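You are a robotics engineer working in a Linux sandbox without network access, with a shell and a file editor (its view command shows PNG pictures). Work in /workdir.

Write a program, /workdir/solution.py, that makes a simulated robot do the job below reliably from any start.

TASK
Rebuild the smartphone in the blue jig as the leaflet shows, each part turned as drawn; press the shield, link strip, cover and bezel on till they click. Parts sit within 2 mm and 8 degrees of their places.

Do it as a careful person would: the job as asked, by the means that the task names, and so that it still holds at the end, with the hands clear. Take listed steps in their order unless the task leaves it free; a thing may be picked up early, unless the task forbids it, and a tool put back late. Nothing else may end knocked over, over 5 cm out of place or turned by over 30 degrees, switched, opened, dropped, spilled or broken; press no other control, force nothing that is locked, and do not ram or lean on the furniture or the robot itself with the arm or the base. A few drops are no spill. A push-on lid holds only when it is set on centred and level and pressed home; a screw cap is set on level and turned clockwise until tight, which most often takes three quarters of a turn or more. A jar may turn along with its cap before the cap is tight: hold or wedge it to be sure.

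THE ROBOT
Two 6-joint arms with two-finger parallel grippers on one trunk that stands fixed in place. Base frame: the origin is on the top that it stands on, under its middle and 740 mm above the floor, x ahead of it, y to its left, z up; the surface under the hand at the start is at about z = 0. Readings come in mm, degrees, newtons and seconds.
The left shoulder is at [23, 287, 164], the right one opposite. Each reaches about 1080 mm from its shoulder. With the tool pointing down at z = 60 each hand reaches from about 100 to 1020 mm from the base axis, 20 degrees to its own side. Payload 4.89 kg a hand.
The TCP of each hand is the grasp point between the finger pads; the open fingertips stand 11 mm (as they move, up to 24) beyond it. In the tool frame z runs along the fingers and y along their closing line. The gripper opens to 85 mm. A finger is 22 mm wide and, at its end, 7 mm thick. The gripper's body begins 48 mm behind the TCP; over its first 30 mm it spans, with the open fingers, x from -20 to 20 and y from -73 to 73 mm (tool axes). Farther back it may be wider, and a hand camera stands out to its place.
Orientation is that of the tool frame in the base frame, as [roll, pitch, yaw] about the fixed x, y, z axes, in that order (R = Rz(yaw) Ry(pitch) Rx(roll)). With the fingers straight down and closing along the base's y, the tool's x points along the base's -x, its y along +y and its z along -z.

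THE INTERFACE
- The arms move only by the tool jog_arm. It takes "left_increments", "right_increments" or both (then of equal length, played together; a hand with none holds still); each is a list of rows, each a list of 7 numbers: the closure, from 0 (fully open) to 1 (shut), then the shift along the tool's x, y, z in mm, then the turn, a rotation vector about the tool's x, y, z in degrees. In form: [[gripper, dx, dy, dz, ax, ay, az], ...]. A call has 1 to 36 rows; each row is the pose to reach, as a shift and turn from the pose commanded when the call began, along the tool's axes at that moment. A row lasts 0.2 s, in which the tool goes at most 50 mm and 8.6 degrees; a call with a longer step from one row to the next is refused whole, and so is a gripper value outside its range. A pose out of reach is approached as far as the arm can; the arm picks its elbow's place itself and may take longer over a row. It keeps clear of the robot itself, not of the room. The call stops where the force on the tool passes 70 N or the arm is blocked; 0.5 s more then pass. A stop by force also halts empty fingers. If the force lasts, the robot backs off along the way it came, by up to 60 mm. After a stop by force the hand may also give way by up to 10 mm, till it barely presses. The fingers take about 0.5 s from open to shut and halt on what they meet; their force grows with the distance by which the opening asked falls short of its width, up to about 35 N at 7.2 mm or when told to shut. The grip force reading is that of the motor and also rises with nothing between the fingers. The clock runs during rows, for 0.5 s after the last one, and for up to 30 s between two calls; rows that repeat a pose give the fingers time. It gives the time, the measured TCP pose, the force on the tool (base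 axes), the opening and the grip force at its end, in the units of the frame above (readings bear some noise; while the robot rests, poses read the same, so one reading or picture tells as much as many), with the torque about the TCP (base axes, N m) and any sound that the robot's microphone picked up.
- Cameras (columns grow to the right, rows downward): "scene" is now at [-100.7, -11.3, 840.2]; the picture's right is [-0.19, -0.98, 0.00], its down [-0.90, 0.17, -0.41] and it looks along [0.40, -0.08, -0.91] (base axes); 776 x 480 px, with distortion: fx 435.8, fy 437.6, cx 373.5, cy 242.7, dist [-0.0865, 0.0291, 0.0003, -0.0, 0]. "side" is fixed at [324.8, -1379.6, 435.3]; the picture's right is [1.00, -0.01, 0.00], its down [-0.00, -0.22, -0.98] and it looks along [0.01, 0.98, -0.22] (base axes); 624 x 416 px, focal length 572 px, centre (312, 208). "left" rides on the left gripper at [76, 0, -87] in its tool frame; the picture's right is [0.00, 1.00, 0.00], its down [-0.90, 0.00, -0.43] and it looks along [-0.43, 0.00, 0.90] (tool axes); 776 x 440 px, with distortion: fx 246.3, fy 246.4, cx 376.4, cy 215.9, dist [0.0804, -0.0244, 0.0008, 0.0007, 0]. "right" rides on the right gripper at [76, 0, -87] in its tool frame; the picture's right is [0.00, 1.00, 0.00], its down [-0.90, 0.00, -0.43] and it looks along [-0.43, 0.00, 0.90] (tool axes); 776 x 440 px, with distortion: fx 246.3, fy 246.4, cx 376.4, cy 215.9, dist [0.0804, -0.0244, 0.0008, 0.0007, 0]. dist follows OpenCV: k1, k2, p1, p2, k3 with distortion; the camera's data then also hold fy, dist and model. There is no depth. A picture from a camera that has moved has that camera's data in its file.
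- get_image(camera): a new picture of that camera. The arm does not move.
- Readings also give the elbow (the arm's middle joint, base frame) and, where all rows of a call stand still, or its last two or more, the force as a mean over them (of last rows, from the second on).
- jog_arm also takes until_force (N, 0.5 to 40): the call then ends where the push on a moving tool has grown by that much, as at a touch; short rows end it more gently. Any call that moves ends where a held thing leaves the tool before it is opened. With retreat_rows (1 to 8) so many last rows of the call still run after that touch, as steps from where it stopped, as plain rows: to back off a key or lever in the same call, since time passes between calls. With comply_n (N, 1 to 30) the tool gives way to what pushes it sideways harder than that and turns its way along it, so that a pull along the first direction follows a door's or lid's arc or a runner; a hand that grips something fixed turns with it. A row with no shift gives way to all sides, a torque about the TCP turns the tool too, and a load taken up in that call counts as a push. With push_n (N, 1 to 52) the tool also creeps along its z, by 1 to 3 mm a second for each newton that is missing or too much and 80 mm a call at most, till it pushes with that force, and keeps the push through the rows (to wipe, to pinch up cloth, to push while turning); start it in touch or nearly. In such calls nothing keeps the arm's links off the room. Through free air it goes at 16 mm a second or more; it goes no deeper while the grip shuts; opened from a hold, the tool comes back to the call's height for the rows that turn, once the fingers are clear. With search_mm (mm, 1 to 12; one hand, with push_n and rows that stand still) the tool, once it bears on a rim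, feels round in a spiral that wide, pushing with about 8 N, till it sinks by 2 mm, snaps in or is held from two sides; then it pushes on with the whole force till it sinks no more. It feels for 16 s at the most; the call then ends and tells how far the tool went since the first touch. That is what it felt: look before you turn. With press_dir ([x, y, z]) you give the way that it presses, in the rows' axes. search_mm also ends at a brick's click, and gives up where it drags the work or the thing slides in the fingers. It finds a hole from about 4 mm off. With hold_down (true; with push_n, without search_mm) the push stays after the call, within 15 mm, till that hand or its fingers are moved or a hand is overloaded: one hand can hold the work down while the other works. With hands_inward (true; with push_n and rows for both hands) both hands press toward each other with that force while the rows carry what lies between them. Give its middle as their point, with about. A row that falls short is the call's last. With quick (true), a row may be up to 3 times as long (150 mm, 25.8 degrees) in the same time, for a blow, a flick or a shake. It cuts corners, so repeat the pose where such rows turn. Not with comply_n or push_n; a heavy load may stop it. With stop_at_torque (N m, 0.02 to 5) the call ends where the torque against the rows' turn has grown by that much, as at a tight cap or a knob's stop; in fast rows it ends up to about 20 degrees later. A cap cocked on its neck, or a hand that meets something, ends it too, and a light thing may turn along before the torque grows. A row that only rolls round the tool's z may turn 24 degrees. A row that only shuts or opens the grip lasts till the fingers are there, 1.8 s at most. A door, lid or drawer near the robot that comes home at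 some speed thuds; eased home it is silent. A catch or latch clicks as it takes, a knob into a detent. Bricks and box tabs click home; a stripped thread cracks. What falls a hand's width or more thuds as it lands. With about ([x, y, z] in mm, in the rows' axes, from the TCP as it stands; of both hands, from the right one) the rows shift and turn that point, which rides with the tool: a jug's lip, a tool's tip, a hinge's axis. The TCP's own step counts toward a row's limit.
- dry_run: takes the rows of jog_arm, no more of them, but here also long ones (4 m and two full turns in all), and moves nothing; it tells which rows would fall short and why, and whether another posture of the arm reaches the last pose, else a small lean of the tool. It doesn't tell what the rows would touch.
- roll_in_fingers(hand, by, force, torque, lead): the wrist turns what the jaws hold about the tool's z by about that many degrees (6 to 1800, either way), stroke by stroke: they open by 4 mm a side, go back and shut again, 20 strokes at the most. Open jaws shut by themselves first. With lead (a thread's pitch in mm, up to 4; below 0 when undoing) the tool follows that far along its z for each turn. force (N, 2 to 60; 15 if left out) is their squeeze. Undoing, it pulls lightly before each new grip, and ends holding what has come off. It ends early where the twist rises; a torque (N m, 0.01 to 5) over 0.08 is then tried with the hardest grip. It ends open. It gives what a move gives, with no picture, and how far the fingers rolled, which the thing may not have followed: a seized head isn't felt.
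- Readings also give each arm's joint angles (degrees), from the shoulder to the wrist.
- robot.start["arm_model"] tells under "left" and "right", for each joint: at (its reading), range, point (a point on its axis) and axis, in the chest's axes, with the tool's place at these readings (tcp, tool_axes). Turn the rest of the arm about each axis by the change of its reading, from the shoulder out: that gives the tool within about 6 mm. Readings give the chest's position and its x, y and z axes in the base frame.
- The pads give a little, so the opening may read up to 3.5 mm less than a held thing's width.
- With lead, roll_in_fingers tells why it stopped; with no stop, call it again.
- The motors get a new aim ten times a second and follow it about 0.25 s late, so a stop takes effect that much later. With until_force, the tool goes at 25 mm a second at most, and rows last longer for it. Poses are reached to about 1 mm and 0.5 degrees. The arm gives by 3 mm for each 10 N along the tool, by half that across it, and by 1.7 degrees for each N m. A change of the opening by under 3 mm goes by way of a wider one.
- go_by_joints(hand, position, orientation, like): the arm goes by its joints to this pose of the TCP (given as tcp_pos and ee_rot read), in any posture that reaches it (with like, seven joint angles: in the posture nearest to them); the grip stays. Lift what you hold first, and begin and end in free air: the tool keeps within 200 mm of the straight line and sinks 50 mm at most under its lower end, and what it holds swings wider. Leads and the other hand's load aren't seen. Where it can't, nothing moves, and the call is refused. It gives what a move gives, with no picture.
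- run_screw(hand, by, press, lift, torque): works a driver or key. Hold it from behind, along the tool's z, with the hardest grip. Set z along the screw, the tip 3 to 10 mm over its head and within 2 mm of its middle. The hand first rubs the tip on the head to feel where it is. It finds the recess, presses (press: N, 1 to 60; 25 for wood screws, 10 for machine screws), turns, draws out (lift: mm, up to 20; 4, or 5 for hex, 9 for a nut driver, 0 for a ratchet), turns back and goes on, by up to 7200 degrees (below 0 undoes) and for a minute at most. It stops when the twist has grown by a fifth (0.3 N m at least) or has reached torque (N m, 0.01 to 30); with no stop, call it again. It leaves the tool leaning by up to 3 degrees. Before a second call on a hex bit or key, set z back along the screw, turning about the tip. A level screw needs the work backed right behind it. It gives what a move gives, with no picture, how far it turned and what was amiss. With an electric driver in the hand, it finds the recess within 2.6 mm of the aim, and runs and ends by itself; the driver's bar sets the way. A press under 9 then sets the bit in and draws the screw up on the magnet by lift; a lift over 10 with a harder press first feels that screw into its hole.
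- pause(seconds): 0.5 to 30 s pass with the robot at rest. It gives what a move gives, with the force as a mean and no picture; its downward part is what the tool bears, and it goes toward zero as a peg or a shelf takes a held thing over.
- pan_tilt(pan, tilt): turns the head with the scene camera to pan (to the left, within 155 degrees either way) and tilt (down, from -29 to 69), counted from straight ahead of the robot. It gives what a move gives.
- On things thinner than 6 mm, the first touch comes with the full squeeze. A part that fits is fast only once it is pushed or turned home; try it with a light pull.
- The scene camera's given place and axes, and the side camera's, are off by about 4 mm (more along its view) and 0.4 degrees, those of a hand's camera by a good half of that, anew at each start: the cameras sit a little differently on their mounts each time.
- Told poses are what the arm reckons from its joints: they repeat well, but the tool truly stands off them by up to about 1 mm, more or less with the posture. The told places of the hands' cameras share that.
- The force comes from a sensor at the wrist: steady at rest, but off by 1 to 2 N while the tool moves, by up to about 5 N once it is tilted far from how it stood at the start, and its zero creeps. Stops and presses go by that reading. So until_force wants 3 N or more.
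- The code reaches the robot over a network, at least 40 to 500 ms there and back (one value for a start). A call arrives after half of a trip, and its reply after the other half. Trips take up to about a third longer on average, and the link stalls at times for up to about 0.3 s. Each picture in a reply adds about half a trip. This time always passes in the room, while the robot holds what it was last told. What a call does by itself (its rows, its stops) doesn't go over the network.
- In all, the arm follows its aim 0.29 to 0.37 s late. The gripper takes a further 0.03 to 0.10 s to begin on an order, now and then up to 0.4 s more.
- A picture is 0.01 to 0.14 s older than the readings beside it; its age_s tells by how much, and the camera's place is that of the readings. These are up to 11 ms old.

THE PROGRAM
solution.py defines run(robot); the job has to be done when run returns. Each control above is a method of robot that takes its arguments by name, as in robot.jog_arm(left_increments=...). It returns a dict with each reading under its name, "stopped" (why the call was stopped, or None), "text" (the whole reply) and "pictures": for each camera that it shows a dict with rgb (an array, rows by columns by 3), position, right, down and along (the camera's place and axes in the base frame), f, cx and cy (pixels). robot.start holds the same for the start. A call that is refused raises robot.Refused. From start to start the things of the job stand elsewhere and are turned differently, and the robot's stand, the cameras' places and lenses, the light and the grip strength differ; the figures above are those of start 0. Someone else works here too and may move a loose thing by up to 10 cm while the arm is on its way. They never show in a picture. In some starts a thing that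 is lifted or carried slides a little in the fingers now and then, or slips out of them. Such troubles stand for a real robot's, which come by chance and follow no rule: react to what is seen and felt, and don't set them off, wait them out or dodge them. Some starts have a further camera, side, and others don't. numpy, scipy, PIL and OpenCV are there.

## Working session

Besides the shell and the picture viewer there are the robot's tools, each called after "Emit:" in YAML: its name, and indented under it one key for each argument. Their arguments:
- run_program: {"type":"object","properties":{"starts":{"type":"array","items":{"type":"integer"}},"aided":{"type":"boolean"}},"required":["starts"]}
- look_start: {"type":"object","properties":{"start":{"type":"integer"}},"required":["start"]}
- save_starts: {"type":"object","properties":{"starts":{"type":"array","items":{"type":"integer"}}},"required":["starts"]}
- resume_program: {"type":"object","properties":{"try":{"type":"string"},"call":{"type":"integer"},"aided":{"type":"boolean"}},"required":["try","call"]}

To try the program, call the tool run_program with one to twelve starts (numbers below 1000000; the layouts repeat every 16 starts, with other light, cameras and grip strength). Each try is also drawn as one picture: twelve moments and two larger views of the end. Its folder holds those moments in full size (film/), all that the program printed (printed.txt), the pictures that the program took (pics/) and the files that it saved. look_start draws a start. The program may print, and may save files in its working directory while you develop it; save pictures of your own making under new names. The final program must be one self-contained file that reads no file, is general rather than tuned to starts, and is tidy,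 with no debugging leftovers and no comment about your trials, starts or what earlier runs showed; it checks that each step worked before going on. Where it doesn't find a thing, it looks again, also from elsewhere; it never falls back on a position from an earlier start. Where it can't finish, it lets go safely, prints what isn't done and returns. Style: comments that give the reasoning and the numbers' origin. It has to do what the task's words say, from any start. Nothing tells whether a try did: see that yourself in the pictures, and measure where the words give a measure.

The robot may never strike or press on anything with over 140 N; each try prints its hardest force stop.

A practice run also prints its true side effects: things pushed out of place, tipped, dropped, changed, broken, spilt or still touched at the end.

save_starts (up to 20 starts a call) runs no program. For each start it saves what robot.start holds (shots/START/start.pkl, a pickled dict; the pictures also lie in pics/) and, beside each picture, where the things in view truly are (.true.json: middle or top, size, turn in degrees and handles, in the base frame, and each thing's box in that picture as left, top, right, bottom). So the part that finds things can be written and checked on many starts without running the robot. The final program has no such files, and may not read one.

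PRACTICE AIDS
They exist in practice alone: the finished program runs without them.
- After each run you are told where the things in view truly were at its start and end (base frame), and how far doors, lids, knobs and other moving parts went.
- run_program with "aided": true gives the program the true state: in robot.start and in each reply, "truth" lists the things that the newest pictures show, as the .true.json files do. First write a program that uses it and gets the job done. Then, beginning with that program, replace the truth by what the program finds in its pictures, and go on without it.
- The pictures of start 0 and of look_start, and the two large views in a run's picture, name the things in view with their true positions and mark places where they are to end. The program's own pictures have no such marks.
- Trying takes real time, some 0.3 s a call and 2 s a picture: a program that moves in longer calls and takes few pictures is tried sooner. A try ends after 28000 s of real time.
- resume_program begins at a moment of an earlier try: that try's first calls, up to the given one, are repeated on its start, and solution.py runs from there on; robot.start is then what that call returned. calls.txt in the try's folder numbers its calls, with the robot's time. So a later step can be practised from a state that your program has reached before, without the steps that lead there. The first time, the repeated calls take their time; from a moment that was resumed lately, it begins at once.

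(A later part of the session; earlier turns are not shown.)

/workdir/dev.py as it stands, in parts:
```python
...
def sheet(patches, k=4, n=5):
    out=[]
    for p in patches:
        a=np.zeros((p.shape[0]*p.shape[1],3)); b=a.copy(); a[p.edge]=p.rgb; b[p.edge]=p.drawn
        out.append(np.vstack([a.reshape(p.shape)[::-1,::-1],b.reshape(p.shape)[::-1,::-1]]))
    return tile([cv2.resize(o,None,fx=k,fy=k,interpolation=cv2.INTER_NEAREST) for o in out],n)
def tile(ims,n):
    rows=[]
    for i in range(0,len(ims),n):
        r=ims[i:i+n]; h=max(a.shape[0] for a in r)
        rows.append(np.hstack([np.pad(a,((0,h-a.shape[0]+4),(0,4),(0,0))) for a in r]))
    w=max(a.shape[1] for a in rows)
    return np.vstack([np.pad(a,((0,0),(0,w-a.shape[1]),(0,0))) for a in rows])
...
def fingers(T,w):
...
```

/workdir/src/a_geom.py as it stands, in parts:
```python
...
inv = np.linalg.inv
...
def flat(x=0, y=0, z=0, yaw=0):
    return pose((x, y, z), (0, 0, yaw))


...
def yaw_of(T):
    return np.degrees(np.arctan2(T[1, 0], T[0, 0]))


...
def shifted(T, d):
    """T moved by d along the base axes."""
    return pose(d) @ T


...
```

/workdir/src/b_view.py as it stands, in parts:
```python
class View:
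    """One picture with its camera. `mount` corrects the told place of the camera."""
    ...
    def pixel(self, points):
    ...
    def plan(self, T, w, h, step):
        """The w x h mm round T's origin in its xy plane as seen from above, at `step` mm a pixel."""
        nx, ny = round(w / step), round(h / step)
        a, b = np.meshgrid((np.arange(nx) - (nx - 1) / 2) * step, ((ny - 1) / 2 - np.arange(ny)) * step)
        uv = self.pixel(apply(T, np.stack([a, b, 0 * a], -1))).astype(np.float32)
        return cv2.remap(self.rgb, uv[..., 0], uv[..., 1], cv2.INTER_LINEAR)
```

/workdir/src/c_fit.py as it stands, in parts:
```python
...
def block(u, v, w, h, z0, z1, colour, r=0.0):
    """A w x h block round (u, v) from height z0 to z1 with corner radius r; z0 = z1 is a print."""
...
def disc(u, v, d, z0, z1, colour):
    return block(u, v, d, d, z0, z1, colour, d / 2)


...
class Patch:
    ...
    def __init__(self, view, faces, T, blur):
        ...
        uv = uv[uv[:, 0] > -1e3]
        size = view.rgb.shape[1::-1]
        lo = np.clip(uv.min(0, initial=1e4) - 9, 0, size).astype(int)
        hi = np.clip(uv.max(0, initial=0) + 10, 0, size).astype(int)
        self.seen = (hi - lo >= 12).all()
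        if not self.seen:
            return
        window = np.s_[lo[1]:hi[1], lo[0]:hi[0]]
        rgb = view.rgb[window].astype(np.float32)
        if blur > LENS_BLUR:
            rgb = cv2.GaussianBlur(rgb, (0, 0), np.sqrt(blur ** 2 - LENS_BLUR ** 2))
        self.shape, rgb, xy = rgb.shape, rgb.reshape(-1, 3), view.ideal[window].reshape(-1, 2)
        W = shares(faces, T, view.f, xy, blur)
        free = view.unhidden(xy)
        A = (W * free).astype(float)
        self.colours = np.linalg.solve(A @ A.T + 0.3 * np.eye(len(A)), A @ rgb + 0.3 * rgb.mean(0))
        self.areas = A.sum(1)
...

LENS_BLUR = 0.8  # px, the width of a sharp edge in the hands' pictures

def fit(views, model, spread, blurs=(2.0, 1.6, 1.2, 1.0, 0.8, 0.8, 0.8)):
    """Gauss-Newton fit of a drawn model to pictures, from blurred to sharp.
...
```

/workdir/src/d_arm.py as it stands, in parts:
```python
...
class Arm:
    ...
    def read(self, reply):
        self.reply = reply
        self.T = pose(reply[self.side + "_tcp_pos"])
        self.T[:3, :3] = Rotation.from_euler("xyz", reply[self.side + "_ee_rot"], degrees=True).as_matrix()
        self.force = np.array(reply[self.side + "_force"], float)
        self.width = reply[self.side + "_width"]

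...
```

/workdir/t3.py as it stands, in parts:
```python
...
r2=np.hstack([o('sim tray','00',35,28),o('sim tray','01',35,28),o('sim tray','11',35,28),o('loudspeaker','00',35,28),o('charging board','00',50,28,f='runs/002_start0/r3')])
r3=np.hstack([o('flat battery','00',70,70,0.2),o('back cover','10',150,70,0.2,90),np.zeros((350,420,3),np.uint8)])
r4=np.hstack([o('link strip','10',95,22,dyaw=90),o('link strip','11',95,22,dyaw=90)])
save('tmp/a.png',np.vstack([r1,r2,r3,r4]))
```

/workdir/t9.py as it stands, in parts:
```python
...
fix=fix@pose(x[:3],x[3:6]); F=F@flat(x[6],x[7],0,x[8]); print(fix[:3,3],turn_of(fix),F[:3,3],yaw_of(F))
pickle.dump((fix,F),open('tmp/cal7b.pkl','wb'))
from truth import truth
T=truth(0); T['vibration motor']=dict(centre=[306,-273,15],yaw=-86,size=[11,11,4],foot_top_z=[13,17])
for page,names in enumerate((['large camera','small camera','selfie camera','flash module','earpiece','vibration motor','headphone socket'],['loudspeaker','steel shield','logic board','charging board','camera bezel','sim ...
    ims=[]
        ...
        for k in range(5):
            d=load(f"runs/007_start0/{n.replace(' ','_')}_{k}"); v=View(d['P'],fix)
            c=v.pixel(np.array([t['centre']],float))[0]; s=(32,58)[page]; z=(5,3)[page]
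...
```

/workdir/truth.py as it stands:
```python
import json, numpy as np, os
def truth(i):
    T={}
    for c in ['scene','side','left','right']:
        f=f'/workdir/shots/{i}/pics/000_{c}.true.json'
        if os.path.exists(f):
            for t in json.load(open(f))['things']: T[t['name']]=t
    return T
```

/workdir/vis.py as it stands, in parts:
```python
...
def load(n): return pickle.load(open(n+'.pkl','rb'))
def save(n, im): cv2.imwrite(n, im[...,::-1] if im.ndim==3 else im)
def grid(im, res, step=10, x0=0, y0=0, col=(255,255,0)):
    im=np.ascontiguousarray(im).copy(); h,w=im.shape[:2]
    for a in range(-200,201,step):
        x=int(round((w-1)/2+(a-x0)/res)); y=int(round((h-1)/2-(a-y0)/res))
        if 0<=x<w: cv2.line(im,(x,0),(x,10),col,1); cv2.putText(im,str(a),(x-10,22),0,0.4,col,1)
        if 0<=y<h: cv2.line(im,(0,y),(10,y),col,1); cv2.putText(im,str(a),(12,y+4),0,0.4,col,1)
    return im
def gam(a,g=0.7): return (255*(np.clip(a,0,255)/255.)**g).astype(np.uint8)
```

View /workdir/tmp/a.png

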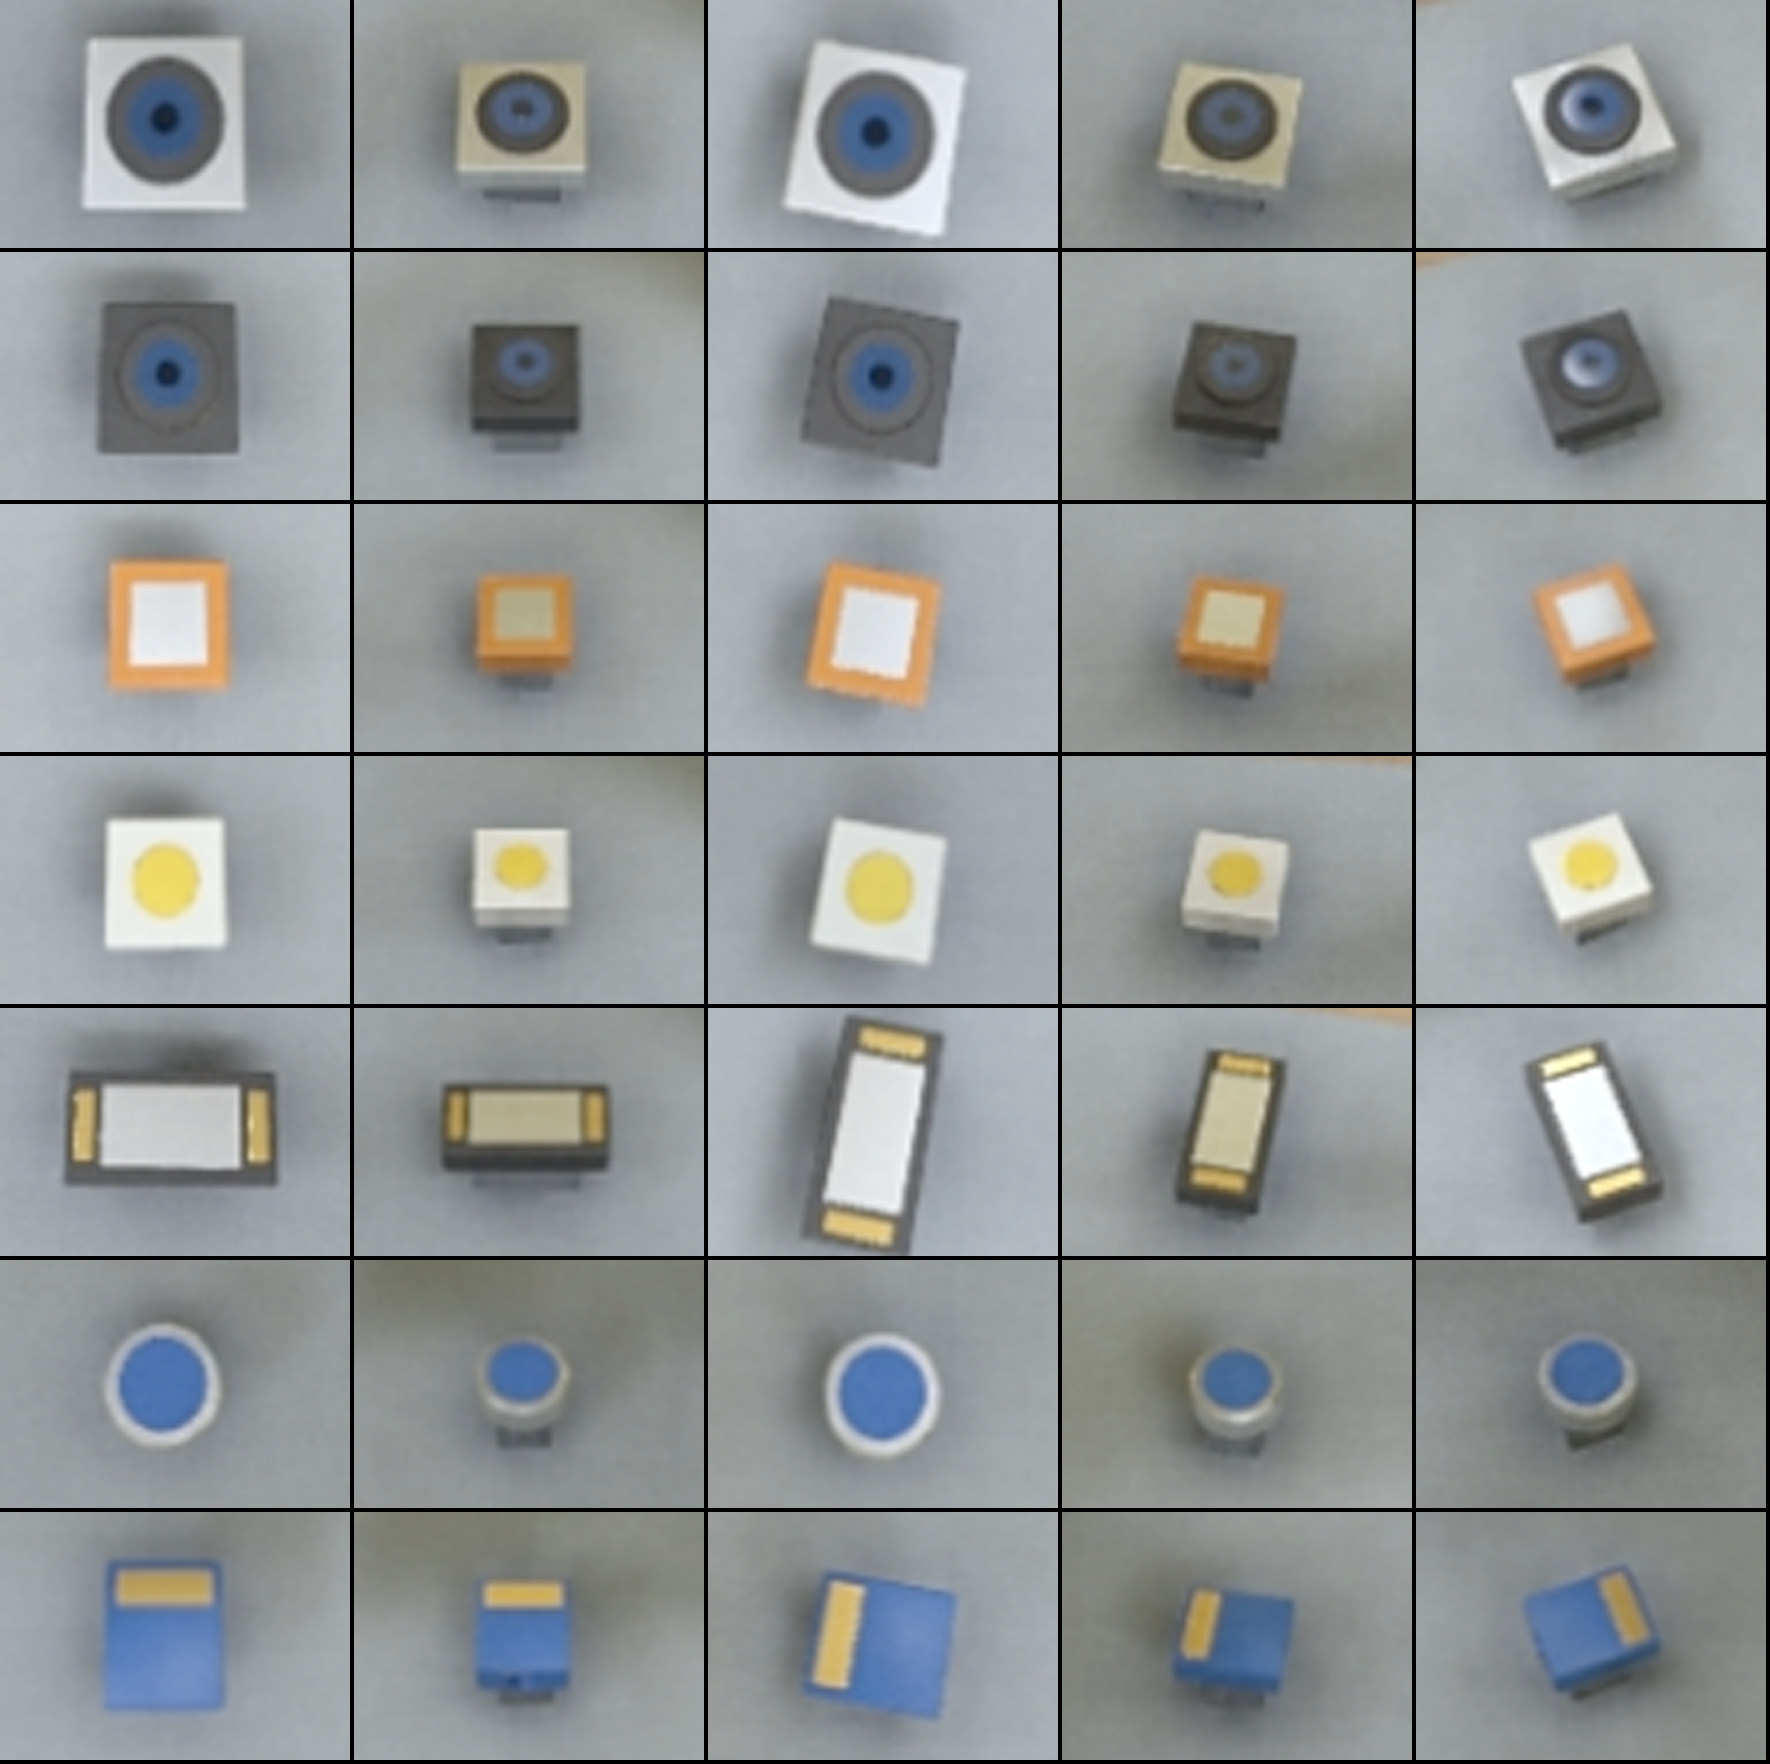

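View /workdir/tmp/b.png

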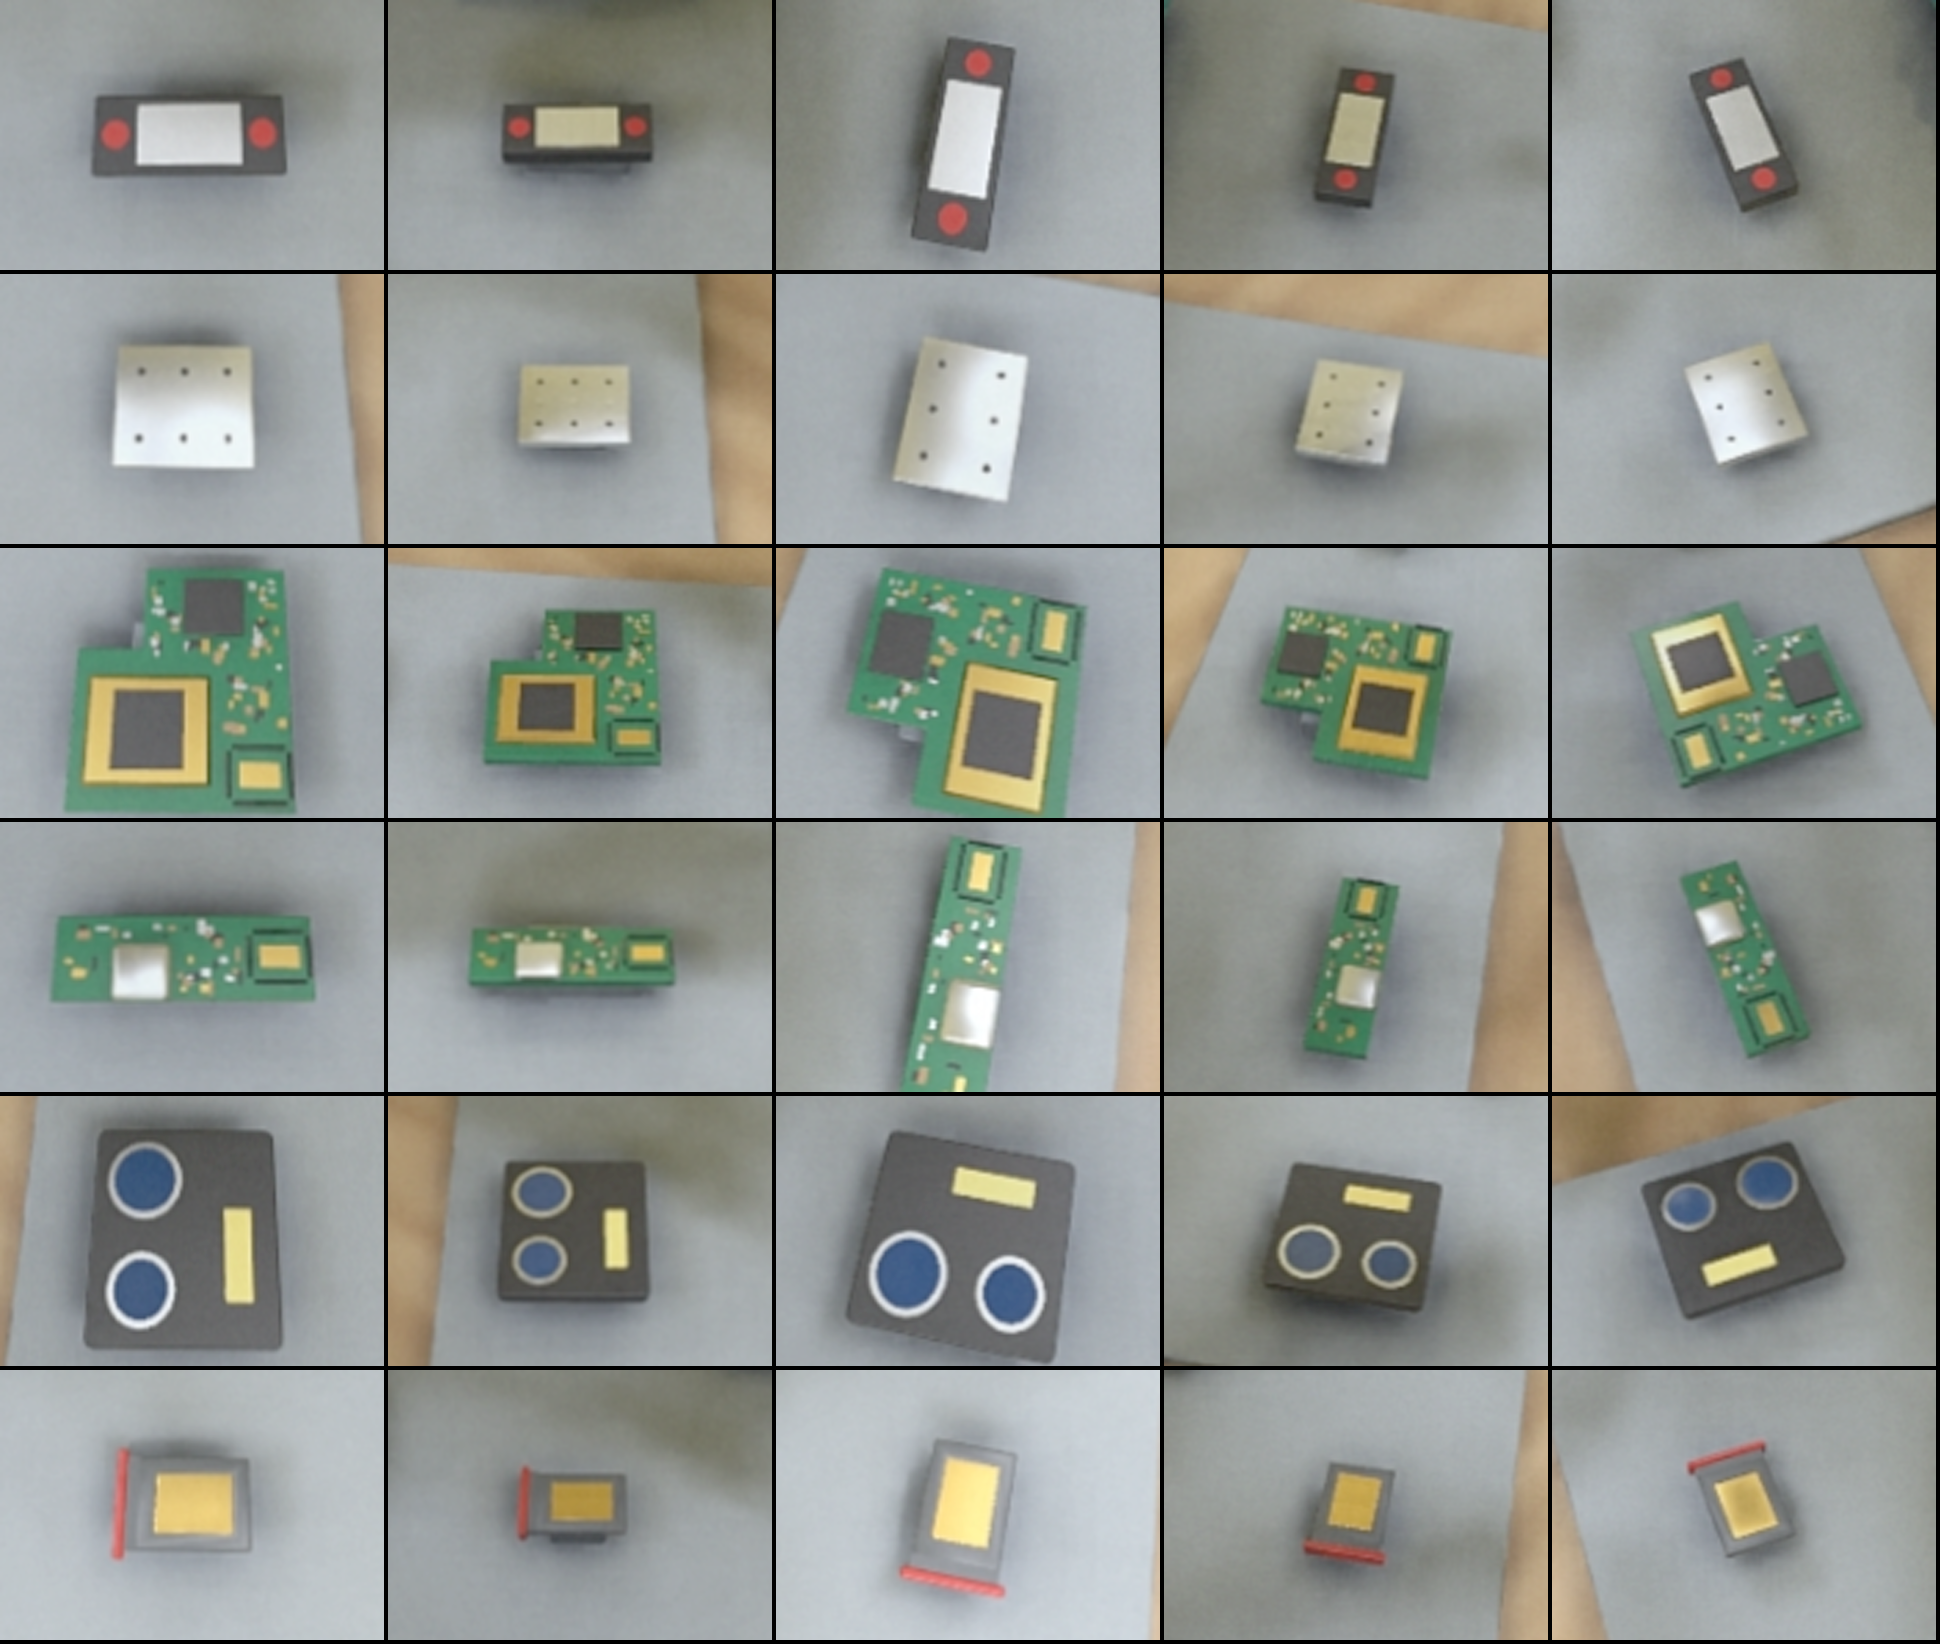

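```bash
cd /workdir; cat > t10.py <<'E'
from dev import *
import sys,re
fix,F=pickle.load(open('tmp/cal7b.pkl','rb'))
from truth import truth
T=truth(0); T['vibration motor']=dict(centre=[306,-273,15],yaw=-86,size=[11,11,4],foot_top_z=[13,17])
C=(100,100,100)
B=lambda *a,r=0:block(*a,C,r)
Dc=lambda *a:disc(*a,C)
M={
'large camera':("B(0,0,w,h,0,z)+Dc(0,0,d,z,z2)+Dc(0,0,d2,z3,z3)+Dc(0,0,d3,z4,z4)",dict(w=15,h=15,z=4.4,d=11,z2=5.6,d2=7.5,z3=5.8,d3=2.7,z4=6)),
'small camera':("B(0,0,w,h,0,z)+Dc(0,0,d,z,z2)+Dc(0,0,d2,z3,z3)+Dc(0,0,d3,z4,z4)",dict(w=13,h=13,z=4.4,d=9.5,z2=5.6,d2=6.3,z3=5.8,d3=2.3,z4=6)),
'selfie camera':("B(0,0,w,h,0,z)+B(0,0,d,d,z2,z2)",dict(w=11,h=11,z=4,d=7.2,z2=4)),
'flash module':("B(0,0,w,h,0,z)+Dc(0,0,d,z2,z2)",dict(w=11,h=11,z=4,d=6.5,z2=4)),
'earpiece':("B(0,0,w,h,0,z)+B(0,0,a,b,z2,z2)+B(u,0,c,d,z2,z2)+B(-u,0,c,d,z2,z2)",dict(w=20,h=10,z=4,a=13.4,b=7.4,z2=4,u=8.3,c=2,d=6.4)),
'vibration motor':("Dc(0,0,w,0,z)+Dc(0,0,d,z2,z2)",dict(w=10.5,z=4,d=8,z2=4)),
'headphone socket':("B(0,0,w,h,0,z)+B(0,v,a,b,z2,z2)",dict(w=11,h=13,z=4.6,v=4,a=8.8,b=3,z2=4.7)),
'loudspeaker':("B(0,0,w,h,0,z)+B(0,0,a,b,z2,z2)+Dc(u,0,d,z2,z2)+Dc(-u,0,d,z2,z2)",dict(w=30,h=12,z=4.5,a=16,b=9,z2=4.6,u=11.3,d=4.2)),
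'steel shield':("B(0,0,w,h,0,z)+sum((Dc(i*u,j*v,d,z2,z2) for i in (-1,0,1) for j in (-1,1)),[])",dict(w=22,h=18,z=2.6,u=7,v=5,d=1.2,z2=2.6)),
'logic board':("B(w/2-w2/2,0,w2,h,0,z)[:1]+B(0,h2/2-h/2,w,h2,0,z)+B(w/2-w2/2,0,w2,h,z,z)+B(cu,cv,cw,ch,z,cz)+B(ku,kv,kw,kh,kz,kz)+B(fu,fv,fw,fh,z,fz)+B(fu,fv,d,d,dz,dz)",dict(w=34,h=36,z=2,w2=23,h2=23,cu=5,cv=11.6,cw=10,ch=9,cz=3,ku=11.6,kv=-13,kw=6.4,kh=3.4,kz=2.3,fu=-5.2,fv=-7,fw=19,fh=15,fz=3.5,d=11,dz=3.6)),
'charging board':("B(0,0,w,h,0,z)+B(cu,cv,cw,ch,z,cz)+B(ku,kv,kw,kh,kz,kz)",dict(w=41,h=12,z=2,cu=-6.5,cv=-2,cw=9,ch=8,cz=4,ku=15,kv=0,kw=6.4,kh=3.4,kz=2.3)),
'camera bezel':("B(0,0,w,h,z0,z,r=2)+Dc(u,v,d,z2,z2)+Dc(u,v,e,z2,z2)+Dc(u2,v2,d2,z2,z2)+Dc(u2,v2,e2,z2,z2)+B(yu,yv,yw,yh,z2,z2)",dict(w=30,h=32,z0=1.5,z=3.6,u=-6.6,v=8,d=12,e=10,z2=3.8,u2=-6.8,v2=-8.3,d2=10.5,e2=8.5,yu=8.4,yv=-3.3,yw=4.5,yh=13.5)),
'sim tray':("B(11-w/2,0,w,h,0,z)+B(gu,0,gw,gh,gz,gz)+B(cu,0,cw,ch,z0,z1)",dict(w=20.5,h=14,z=1.6,gu=2,gw=12.5,gh=9,gz=1.8,cu=-10.2,cw=1.6,ch=16,z0=-0.7,z1=2.6)),
'flat battery':("B(0,0,w,h,0,z)+B(0,yv,yw,yh,z2,z2)+B(ou,ov,ow,oh,z2,z2)",dict(w=43,h=47,z=4,yv=20,yw=42,yh=6,z2=4,ou=11,ov=18.5,ow=11,oh=9)),
'link strip':("B(0,0,w,l,z0,z)+B(0,v,a,b,0,z2)+B(0,-v,a,b,0,z2)",dict(w=7,l=72,z0=1.2,z=2,v=38,a=8,b=6,z2=2.2)),
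'back cover':("B(0,0,w,h,0,z,r=r)+B(u,v,a,b,z2,z2)",dict(w=60,h=132,z=4,r=5,u=-13,v=48,a=26,b=28,z2=3.5)),
}
ims=[]
for n,(expr,par) in M.items():
    if len(sys.argv)>1 and not any(a in n for a in sys.argv[1:]): continue
    V=[]
    for k in range(5):
        d=load(f"runs/007_start0/{n.replace(' ','_')}_{k}"); v=View(d['P'],fix,d['T']); v.hidden=fingers(v.tool,85); V.append(v)
    code=compile(expr,'m','eval'); keys=list(par)
    faces=lambda y:eval(code,dict(globals(),**{k:par[k]+e for k,e in zip(keys,y)}))
    G=flat(*T[n]['centre'][:2],13,T[n]['yaw'])@flat(); G=shifted(G,(-0.3,0.7,0))
    f0=faces(np.zeros(len(keys)))
    x,P=fit(V,lambda x:(f0,[inv(v.T)@G@flat(*x) for v in V]),[3,3,.3,3]); G=G@flat(*x)
    off=[]
    for v in V:
        x,P=fit([v],lambda x:(f0,[inv(v.T)@G@flat(x[0],x[1],0,x[2])]),[3,3,3]); off.append(x)
    off=np.array(off)
    x,P=fit(V,lambda x:(faces(x[4:]),[inv(v.T)@G@flat(*x[:4]) for v in V]),[3,3,1,3]+[1]*len(keys),(1.6,1.2,1,.8,.8,.8,.8,.8)); G=G@flat(*x[:4])
    print(n,G[:3,3],round(yaw_of(G),1),T[n]['centre'],T[n]['yaw'],'sd',off.std(0),'rms',np.round([np.sqrt(((p.rgb-p.drawn)**2).mean()) for p in P]))
    print('    ',' '.join(f'{k}={par[k]+e:.2f}' for k,e in zip(keys,x[4:])))
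    pickle.dump(G,open(f'tmp/G_{n}.pkl','wb'))
    ims.append(sheet(P,2 if 'cover' not in n else 1,5))
save('tmp/a.png',gam(tile(ims,2)))
E
time python3 t10.py
```

```text
large camera [284.79 205.01  13.52] -56.0 [285.0, 204.0, 16.0] -56.0 sd [0.18 0.11 0.28] rms [15. 13. 15. 13. 15.]
     w=15.15 h=15.11 z=3.27 d=10.81 z2=4.25 d2=6.97 z3=4.87 d3=2.76 z4=5.08
small camera [218.95 167.34  13.11] -60.4 [219.0, 167.0, 16.0] -60.0 sd [0.21 0.14 0.55] rms [ 9.  9.  6.  8. 11.]
     w=12.68 h=12.52 z=3.27 d=9.35 z2=5.37 d2=5.75 z3=5.04 d3=2.39 z4=5.86
selfie camera [255.07 123.72  13.58] -55.7 [255.0, 123.0, 15.0] -56.0 sd [0.15 0.15 0.28] rms [14.  8. 12. 10. 10.]
     w=10.94 h=10.96 z=3.11 d=6.95 z2=3.62
flash module [282.56  74.79  13.35] -64.5 [283.0, 74.0, 15.0] -65.0 sd [0.17 0.23 0.31] rms [21. 20. 14. 12. 14.]
     w=11.14 h=11.12 z=3.46 d=6.40 z2=4.16
earpiece [340.23 107.44  12.41] -59.4 [340.0, 107.0, 15.0] -59.0 sd [0.17 0.18 0.21] rms [15. 12. 16. 15. 22.]
     w=19.35 h=9.21 z=4.79 a=13.18 b=7.30 z2=4.83 u=8.23 c=1.74 d=6.15
vibration motor [ 305.76 -272.     13.19] -85.6 [306, -273, 15] -86 sd [0.37 0.16 0.46] rms [12. 12. 12. 13. 12.]
     w=10.96 z=2.56 d=8.56 z2=4.24
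headphone socket [ 251.85 -277.18   13.57] -87.6 [252.0, -278.0, 15.0] -88.0 sd [0.14 0.14 0.4 ] rms [12. 10. 11.  9. 11.]
     w=10.65 h=12.02 z=3.03 v=4.08 a=9.02 b=3.06 z2=4.20
loudspeaker [ 230.96 -351.52   12.92] -81.6 [231.0, -352.0, 15.0] -82.0 sd [0.07 0.18 0.14] rms [13. 11. 13. 11. 12.]
     w=29.13 h=10.90 z=4.15 a=16.02 b=8.65 z2=4.66 u=11.37 d=4.10
steel shield [228.98  44.31  15.22] -60.6 [229.0, 43.0, 14.0] -60.0 sd [0.09 0.12 0.11] rms [15. 12. 15. 17. 13.]
     w=22.34 h=18.50 z=-0.02 u=6.99 v=4.93 d=0.62 z2=0.28
logic board [312.61 156.35  13.48] -56.3 [313.0, 155.0, 15.0] -56.0 sd [0.2  0.04 0.16] rms [15. 12. 11. 16. 16.]
     w=33.67 h=35.22 z=1.32 w2=22.78 h2=22.37 cu=5.15 cv=11.22 cw=10.55 ch=9.56 cz=3.24 ku=11.94 kv=-13.06 kw=6.34 kh=3.34 kz=2.01 fu=-5.10 fv=-7.08 fw=18.78 fh=14.64 fz=3.11 d=10.88 dz=3.46
charging board [ 185.16 -289.64   13.65] -84.1 [185.0, -291.0, 15.0] -84.0 sd [0.1  0.12 0.37] rms [13. 16. 15. 16. 11.]
     w=40.08 h=11.85 z=1.00 cu=-6.68 cv=-2.17 cw=8.45 ch=7.84 cz=3.05 ku=14.95 kv=-0.11 kw=6.25 kh=3.34 kz=2.31
camera bezel [147.46 126.98  13.34] -60.5 [148.0, 126.0, 15.0] -60.0 sd [0.13 0.2  0.11] rms [18. 13. 18. 14. 13.]
     w=29.12 h=31.72 z0=1.18 z=2.82 u=-6.61 v=7.81 d=11.81 e=10.11 z2=3.78 u2=-6.55 v2=-8.29 d2=10.25 e2=8.45 yu=8.35 yv=-3.32 yw=4.17 yh=13.03
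sim tray [160.4   59.76  14.06] -60.6 [161.0, 58.0, 14.0] -60.0 sd [0.21 0.06 0.21] rms [10.  8. 11.  9. 12.]
     w=20.24 h=13.63 z=0.04 gu=2.23 gw=12.37 gh=8.83 gz=0.75 cu=-9.55 cw=1.52 ch=15.86 z0=-0.76 z1=0.65
flat battery [ 371.58 -243.76   14.23] -80.8 [372.0, -245.0, 15.0] -81.0 sd [0.43 0.55 0.1 ] rms [14.  9. 13. 14. 15.]
     w=42.18 h=46.05 z=1.57 yv=19.10 yw=40.65 yh=5.80 z2=3.54 ou=10.90 ov=17.46 ow=10.62 oh=8.60
link strip [ 277.28 -224.54   14.04] -84.6 [278.0, -226.0, 14.0] -85.0 sd [0.24 0.18 0.08] rms [14. 11. 14. 12. 15.]
     w=8.31 l=70.49 z0=0.64 z=0.85 v=37.68 a=7.47 b=5.32 z2=1.11
back cover [ 344.62 -340.74   12.86] -84.6 [345.0, -342.0, 15.0] -85.0 sd [0.24 0.21 0.25] rms [ 7.  9. 10. 10. 11.]
     w=59.59 h=131.84 z=3.26 r=3.21 u=-13.00 v=46.84 a=25.02 b=27.46 z2=4.69
real	0m15.180s
user	0m16.549s
sys	0m0.801s
```

```bash
cd /workdir; python3 - <<'E'
s=open('src/c_fit.py').read()
s=s.replace("rgb = view.rgb[window].astype(np.float32)","rgb = 255 * (view.rgb[window] / np.float32(255)) ** GAMMA")
s=s.replace("LENS_BLUR = 0.8","GAMMA = 2.2\nLENS_BLUR = 0.8")
open('src/c_fit.py','w').write(s)
E
python3 t10.py; sed -i 's/GAMMA = 2.2/GAMMA = 1.6/' src/c_fit.py; python3 t10.py speaker earp flash small
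cat > t11.py <<'E'
from dev import *
d=load('runs/007_start0/loudspeaker_0'); fix,F=pickle.load(open('tmp/cal7b.pkl','rb'));v=View(d['P'],fix)
c=v.pixel(np.array([[231,-351.5,17.]]))[0].astype(int)
print(v.rgb[c[1]-22:c[1]+22,c[0]-3:c[0]+3].mean((1,2)).round()); print(v.rgb[c[1]-22:c[1]+22,c[0]+20:c[0]+22].mean((1,2)).round())
print(v.rgb[c[1]+9:c[1]+11,c[0]-45:c[0]+45].mean((0,2)).round())
E
python3 t11.py
```

```text
large camera [284.78 205.08  13.58] -55.9 [285.0, 204.0, 16.0] -56.0 sd [0.23 0.15 0.24] rms [19. 12. 17. 13. 14.]
     w=14.90 h=14.82 z=3.05 d=10.87 z2=3.97 d2=6.70 z3=4.67 d3=3.07 z4=4.89
small camera [218.91 167.36  13.15] -60.4 [219.0, 167.0, 16.0] -60.0 sd [0.21 0.12 0.37] rms [5. 5. 4. 5. 9.]
     w=12.77 h=12.64 z=3.25 d=9.34 z2=5.83 d2=5.59 z3=4.92 d3=2.52 z4=5.89
selfie camera [255.01 123.71  14.4 ] -55.7 [255.0, 123.0, 15.0] -56.0 sd [0.21 0.18 0.36] rms [17.  7. 15. 10.  9.]
     w=11.01 h=11.08 z=2.26 d=6.76 z2=2.70
flash module [282.54  74.79  13.18] -64.6 [283.0, 74.0, 15.0] -65.0 sd [0.17 0.28 0.2 ] rms [26. 26. 17. 15. 18.]
     w=10.96 h=10.97 z=3.55 d=6.68 z2=4.24
earpiece [340.18 107.41  11.42] -59.5 [340.0, 107.0, 15.0] -59.0 sd [0.2  0.2  0.26] rms [13. 11. 22. 14. 23.]
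     w=19.29 h=8.95 z=5.89 a=13.09 b=7.28 z2=5.74 u=8.24 c=1.68 d=6.20
vibration motor [ 305.75 -271.98   14.23] -85.1 [306, -273, 15] -86 sd [0.48 0.16 0.14] rms [11.  9. 15. 12.  8.]
     w=10.79 z=1.78 d=8.79 z2=3.35
headphone socket [ 251.62 -277.16   13.7 ] -87.7 [252.0, -278.0, 15.0] -88.0 sd [0.14 0.13 0.41] rms [8. 7. 9. 5. 7.]
     w=10.59 h=11.61 z=3.02 v=4.28 a=8.93 b=2.92 z2=4.10
loudspeaker [ 230.95 -351.52   12.74] -81.6 [231.0, -352.0, 15.0] -82.0 sd [0.17 0.2  0.19] rms [14.  8. 14.  8. 10.]
     w=29.21 h=10.95 z=4.34 a=15.79 b=8.47 z2=4.89 u=11.35 d=3.82
steel shield [228.98  44.32  15.13] -60.6 [229.0, 43.0, 14.0] -60.0 sd [0.06 0.09 0.14] rms [20. 15. 20. 16. 17.]
     w=22.05 h=18.29 z=0.18 u=6.98 v=4.91 d=0.60 z2=0.31
logic board [312.59 156.36  14.75] -56.3 [313.0, 155.0, 15.0] -56.0 sd [0.21 0.05 0.15] rms [14.  8. 10. 12. 14.]
     w=33.71 h=35.26 z=0.28 w2=22.74 h2=22.34 cu=5.35 cv=11.30 cw=11.40 ch=10.48 cz=1.37 ku=11.92 kv=-13.06 kw=5.99 kh=3.07 kz=0.75 fu=-5.08 fv=-7.05 fw=18.73 fh=14.53 fz=1.77 d=11.04 dz=2.21
charging board [ 185.05 -289.64   13.61] -84.1 [185.0, -291.0, 15.0] -84.0 sd [0.14 0.15 0.58] rms [11. 14. 16. 11.  9.]
     w=40.00 h=11.70 z=1.46 cu=-6.71 cv=-1.94 cw=8.26 ch=7.85 cz=2.98 ku=14.89 kv=-0.01 kw=5.92 kh=3.08 kz=2.48
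camera bezel [147.48 126.99  13.17] -60.5 [148.0, 126.0, 15.0] -60.0 sd [0.2  0.23 0.18] rms [21. 10. 18. 12. 12.]
     w=29.18 h=31.78 z0=1.81 z=2.93 u=-6.63 v=7.80 d=11.65 e=10.26 z2=3.93 u2=-6.57 v2=-8.25 d2=10.17 e2=8.47 yu=8.33 yv=-3.32 yw=3.92 yh=12.92
sim tray [160.36  59.75  14.13] -60.5 [161.0, 58.0, 14.0] -60.0 sd [0.24 0.12 0.21] rms [10.  5. 12.  5. 12.]
     w=20.22 h=13.58 z=0.15 gu=2.22 gw=12.25 gh=8.69 gz=0.65 cu=-9.62 cw=1.43 ch=15.79 z0=-0.94 z1=0.97
flat battery [ 371.6  -243.81   14.98] -80.8 [372.0, -245.0, 15.0] -81.0 sd [0.5  0.57 0.09] rms [10.  6.  9.  8. 11.]
     w=42.56 h=46.30 z=0.33 yv=19.09 yw=40.53 yh=5.57 z2=2.69 ou=10.90 ov=17.50 ow=10.54 oh=8.45
link strip [ 277.29 -224.52   14.36] -84.7 [278.0, -226.0, 14.0] -85.0 sd [0.25 0.2  0.15] rms [14.  9. 16.  7. 15.]
     w=7.59 l=70.24 z0=1.34 z=0.55 v=37.65 a=7.64 b=5.66 z2=0.63
back cover [ 344.68 -340.69   16.31] -84.5 [345.0, -342.0, 15.0] -85.0 sd [0.31 0.34 0.29] rms [4. 5. 7. 7. 6.]
     w=59.34 h=131.70 z=-0.00 r=2.91 u=-12.91 v=46.77 a=25.10 b=27.63 z2=1.34
small camera [218.93 167.36  13.14] -60.4 [219.0, 167.0, 16.0] -60.0 sd [0.21 0.13 0.45] rms [ 7.  7.  5.  6. 10.]
     w=12.75 h=12.59 z=3.21 d=9.35 z2=5.57 d2=5.67 z3=4.95 d3=2.46 z4=5.86
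flash module [282.55  74.79  13.29] -64.5 [283.0, 74.0, 15.0] -65.0 sd [0.16 0.25 0.26] rms [25. 24. 16. 14. 17.]
     w=11.04 h=11.04 z=3.49 d=6.56 z2=4.18
earpiece [340.21 107.43  12.12] -59.5 [340.0, 107.0, 15.0] -59.0 sd [0.19 0.19 0.24] rms [15. 12. 20. 15. 24.]
     w=19.33 h=9.12 z=5.16 a=13.13 b=7.30 z2=5.06 u=8.23 c=1.70 d=6.16
loudspeaker [ 230.96 -351.52   12.82] -81.6 [231.0, -352.0, 15.0] -82.0 sd [0.11 0.19 0.15] rms [14. 10. 14. 10. 11.]
     w=29.16 h=10.93 z=4.26 a=15.90 b=8.56 z2=4.79 u=11.36 d=3.95
[116. 113. 111. 108. 105. 102. 102.  87.  59.  58.  58.  71. 199. 211. 205. 202. 201. 200. 198. 196. 194. 194. 192. 188. 186. 185. 183. 180. 178. 176. 175. 175. 178. 146.  67.  49.  36.  55.  54.
  57.  62.  67.  72.  77.]
[120. 119. 117. 117. 117. 116. 115.  90.  59.  60.  62.  62.  89.  83.  74.  76.  74.  77.  75.  71.  71.  71.  69.  69.  68.  68.  69.  67.  65.  66.  64.  62.  62.  59.  58.  58.  43.  89.  90.
  92.  94.  96. 100. 103.]
[100. 101. 100. 100.  98.  97.  95.  93.  91.  90.  90.  88.  52.  48.  48.  48.  48.  50.  49.  50.  52.  50.  51.  53.  50.  49.  48.  88. 168. 168. 166. 166. 168. 168. 169. 170. 169. 172. 170.
 171. 172. 176. 174. 176. 180. 178. 175. 177. 178. 179. 178. 178. 178. 179. 178. 178. 180. 184. 183. 184. 184. 186. 189. 193. 151.  69.  55.  58.  57.  57.  58.  57.  58.  58.  57.  58.  60.  58.
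  56.  55.  86. 118. 118. 119. 122. 124. 127. 128. 130. 133.]
```

```bash
cd /workdir; python3 - <<'E'
s=open('src/c_fit.py').read()
s=s.replace("rgb = 255 * (view.rgb[window] / np.float32(255)) ** GAMMA","rgb = view.rgb[window].astype(np.float32)")
s=s.replace("GAMMA = 1.6\n","")
open('src/c_fit.py','w').write(s)
E
cat > t12.py <<'E'
from dev import *
fix,F=pickle.load(open('tmp/cal7b.pkl','rb'))
D=[load(f'runs/007_start0/j{k}') for k in range(15)]
V=[View(d['P'],fix,d['T']) for d in D]
for v in V: v.hidden=fingers(v.tool,85)
pads=block(-5.6,-11.5,33,37,0,0,(50,50,50))+block(14.9,31.95,18,28,0,0,(200,100,50))
Fs=[]
for v in V:
    y,p=fit([v],lambda y:(pads,[inv(v.T)@F@flat(y[0],y[1],0,y[2])]),[2,2,2],(.8,.8,.8)); Fs.append(F@flat(y[0],y[1],0,y[2]))
out=[]
for z in (1.2,3.0):
    a=np.median([v.plan(G@flat(z=z),70,140,0.1).astype(float) for v,G in zip(V,Fs)],0)
    out.append(grid(gam(a+0.8*(a-cv2.GaussianBlur(a,(0,0),3))),0.1,5))
save('tmp/a.png',np.hstack(out))
E
python3 t12.py
```

```text
(no output)
```

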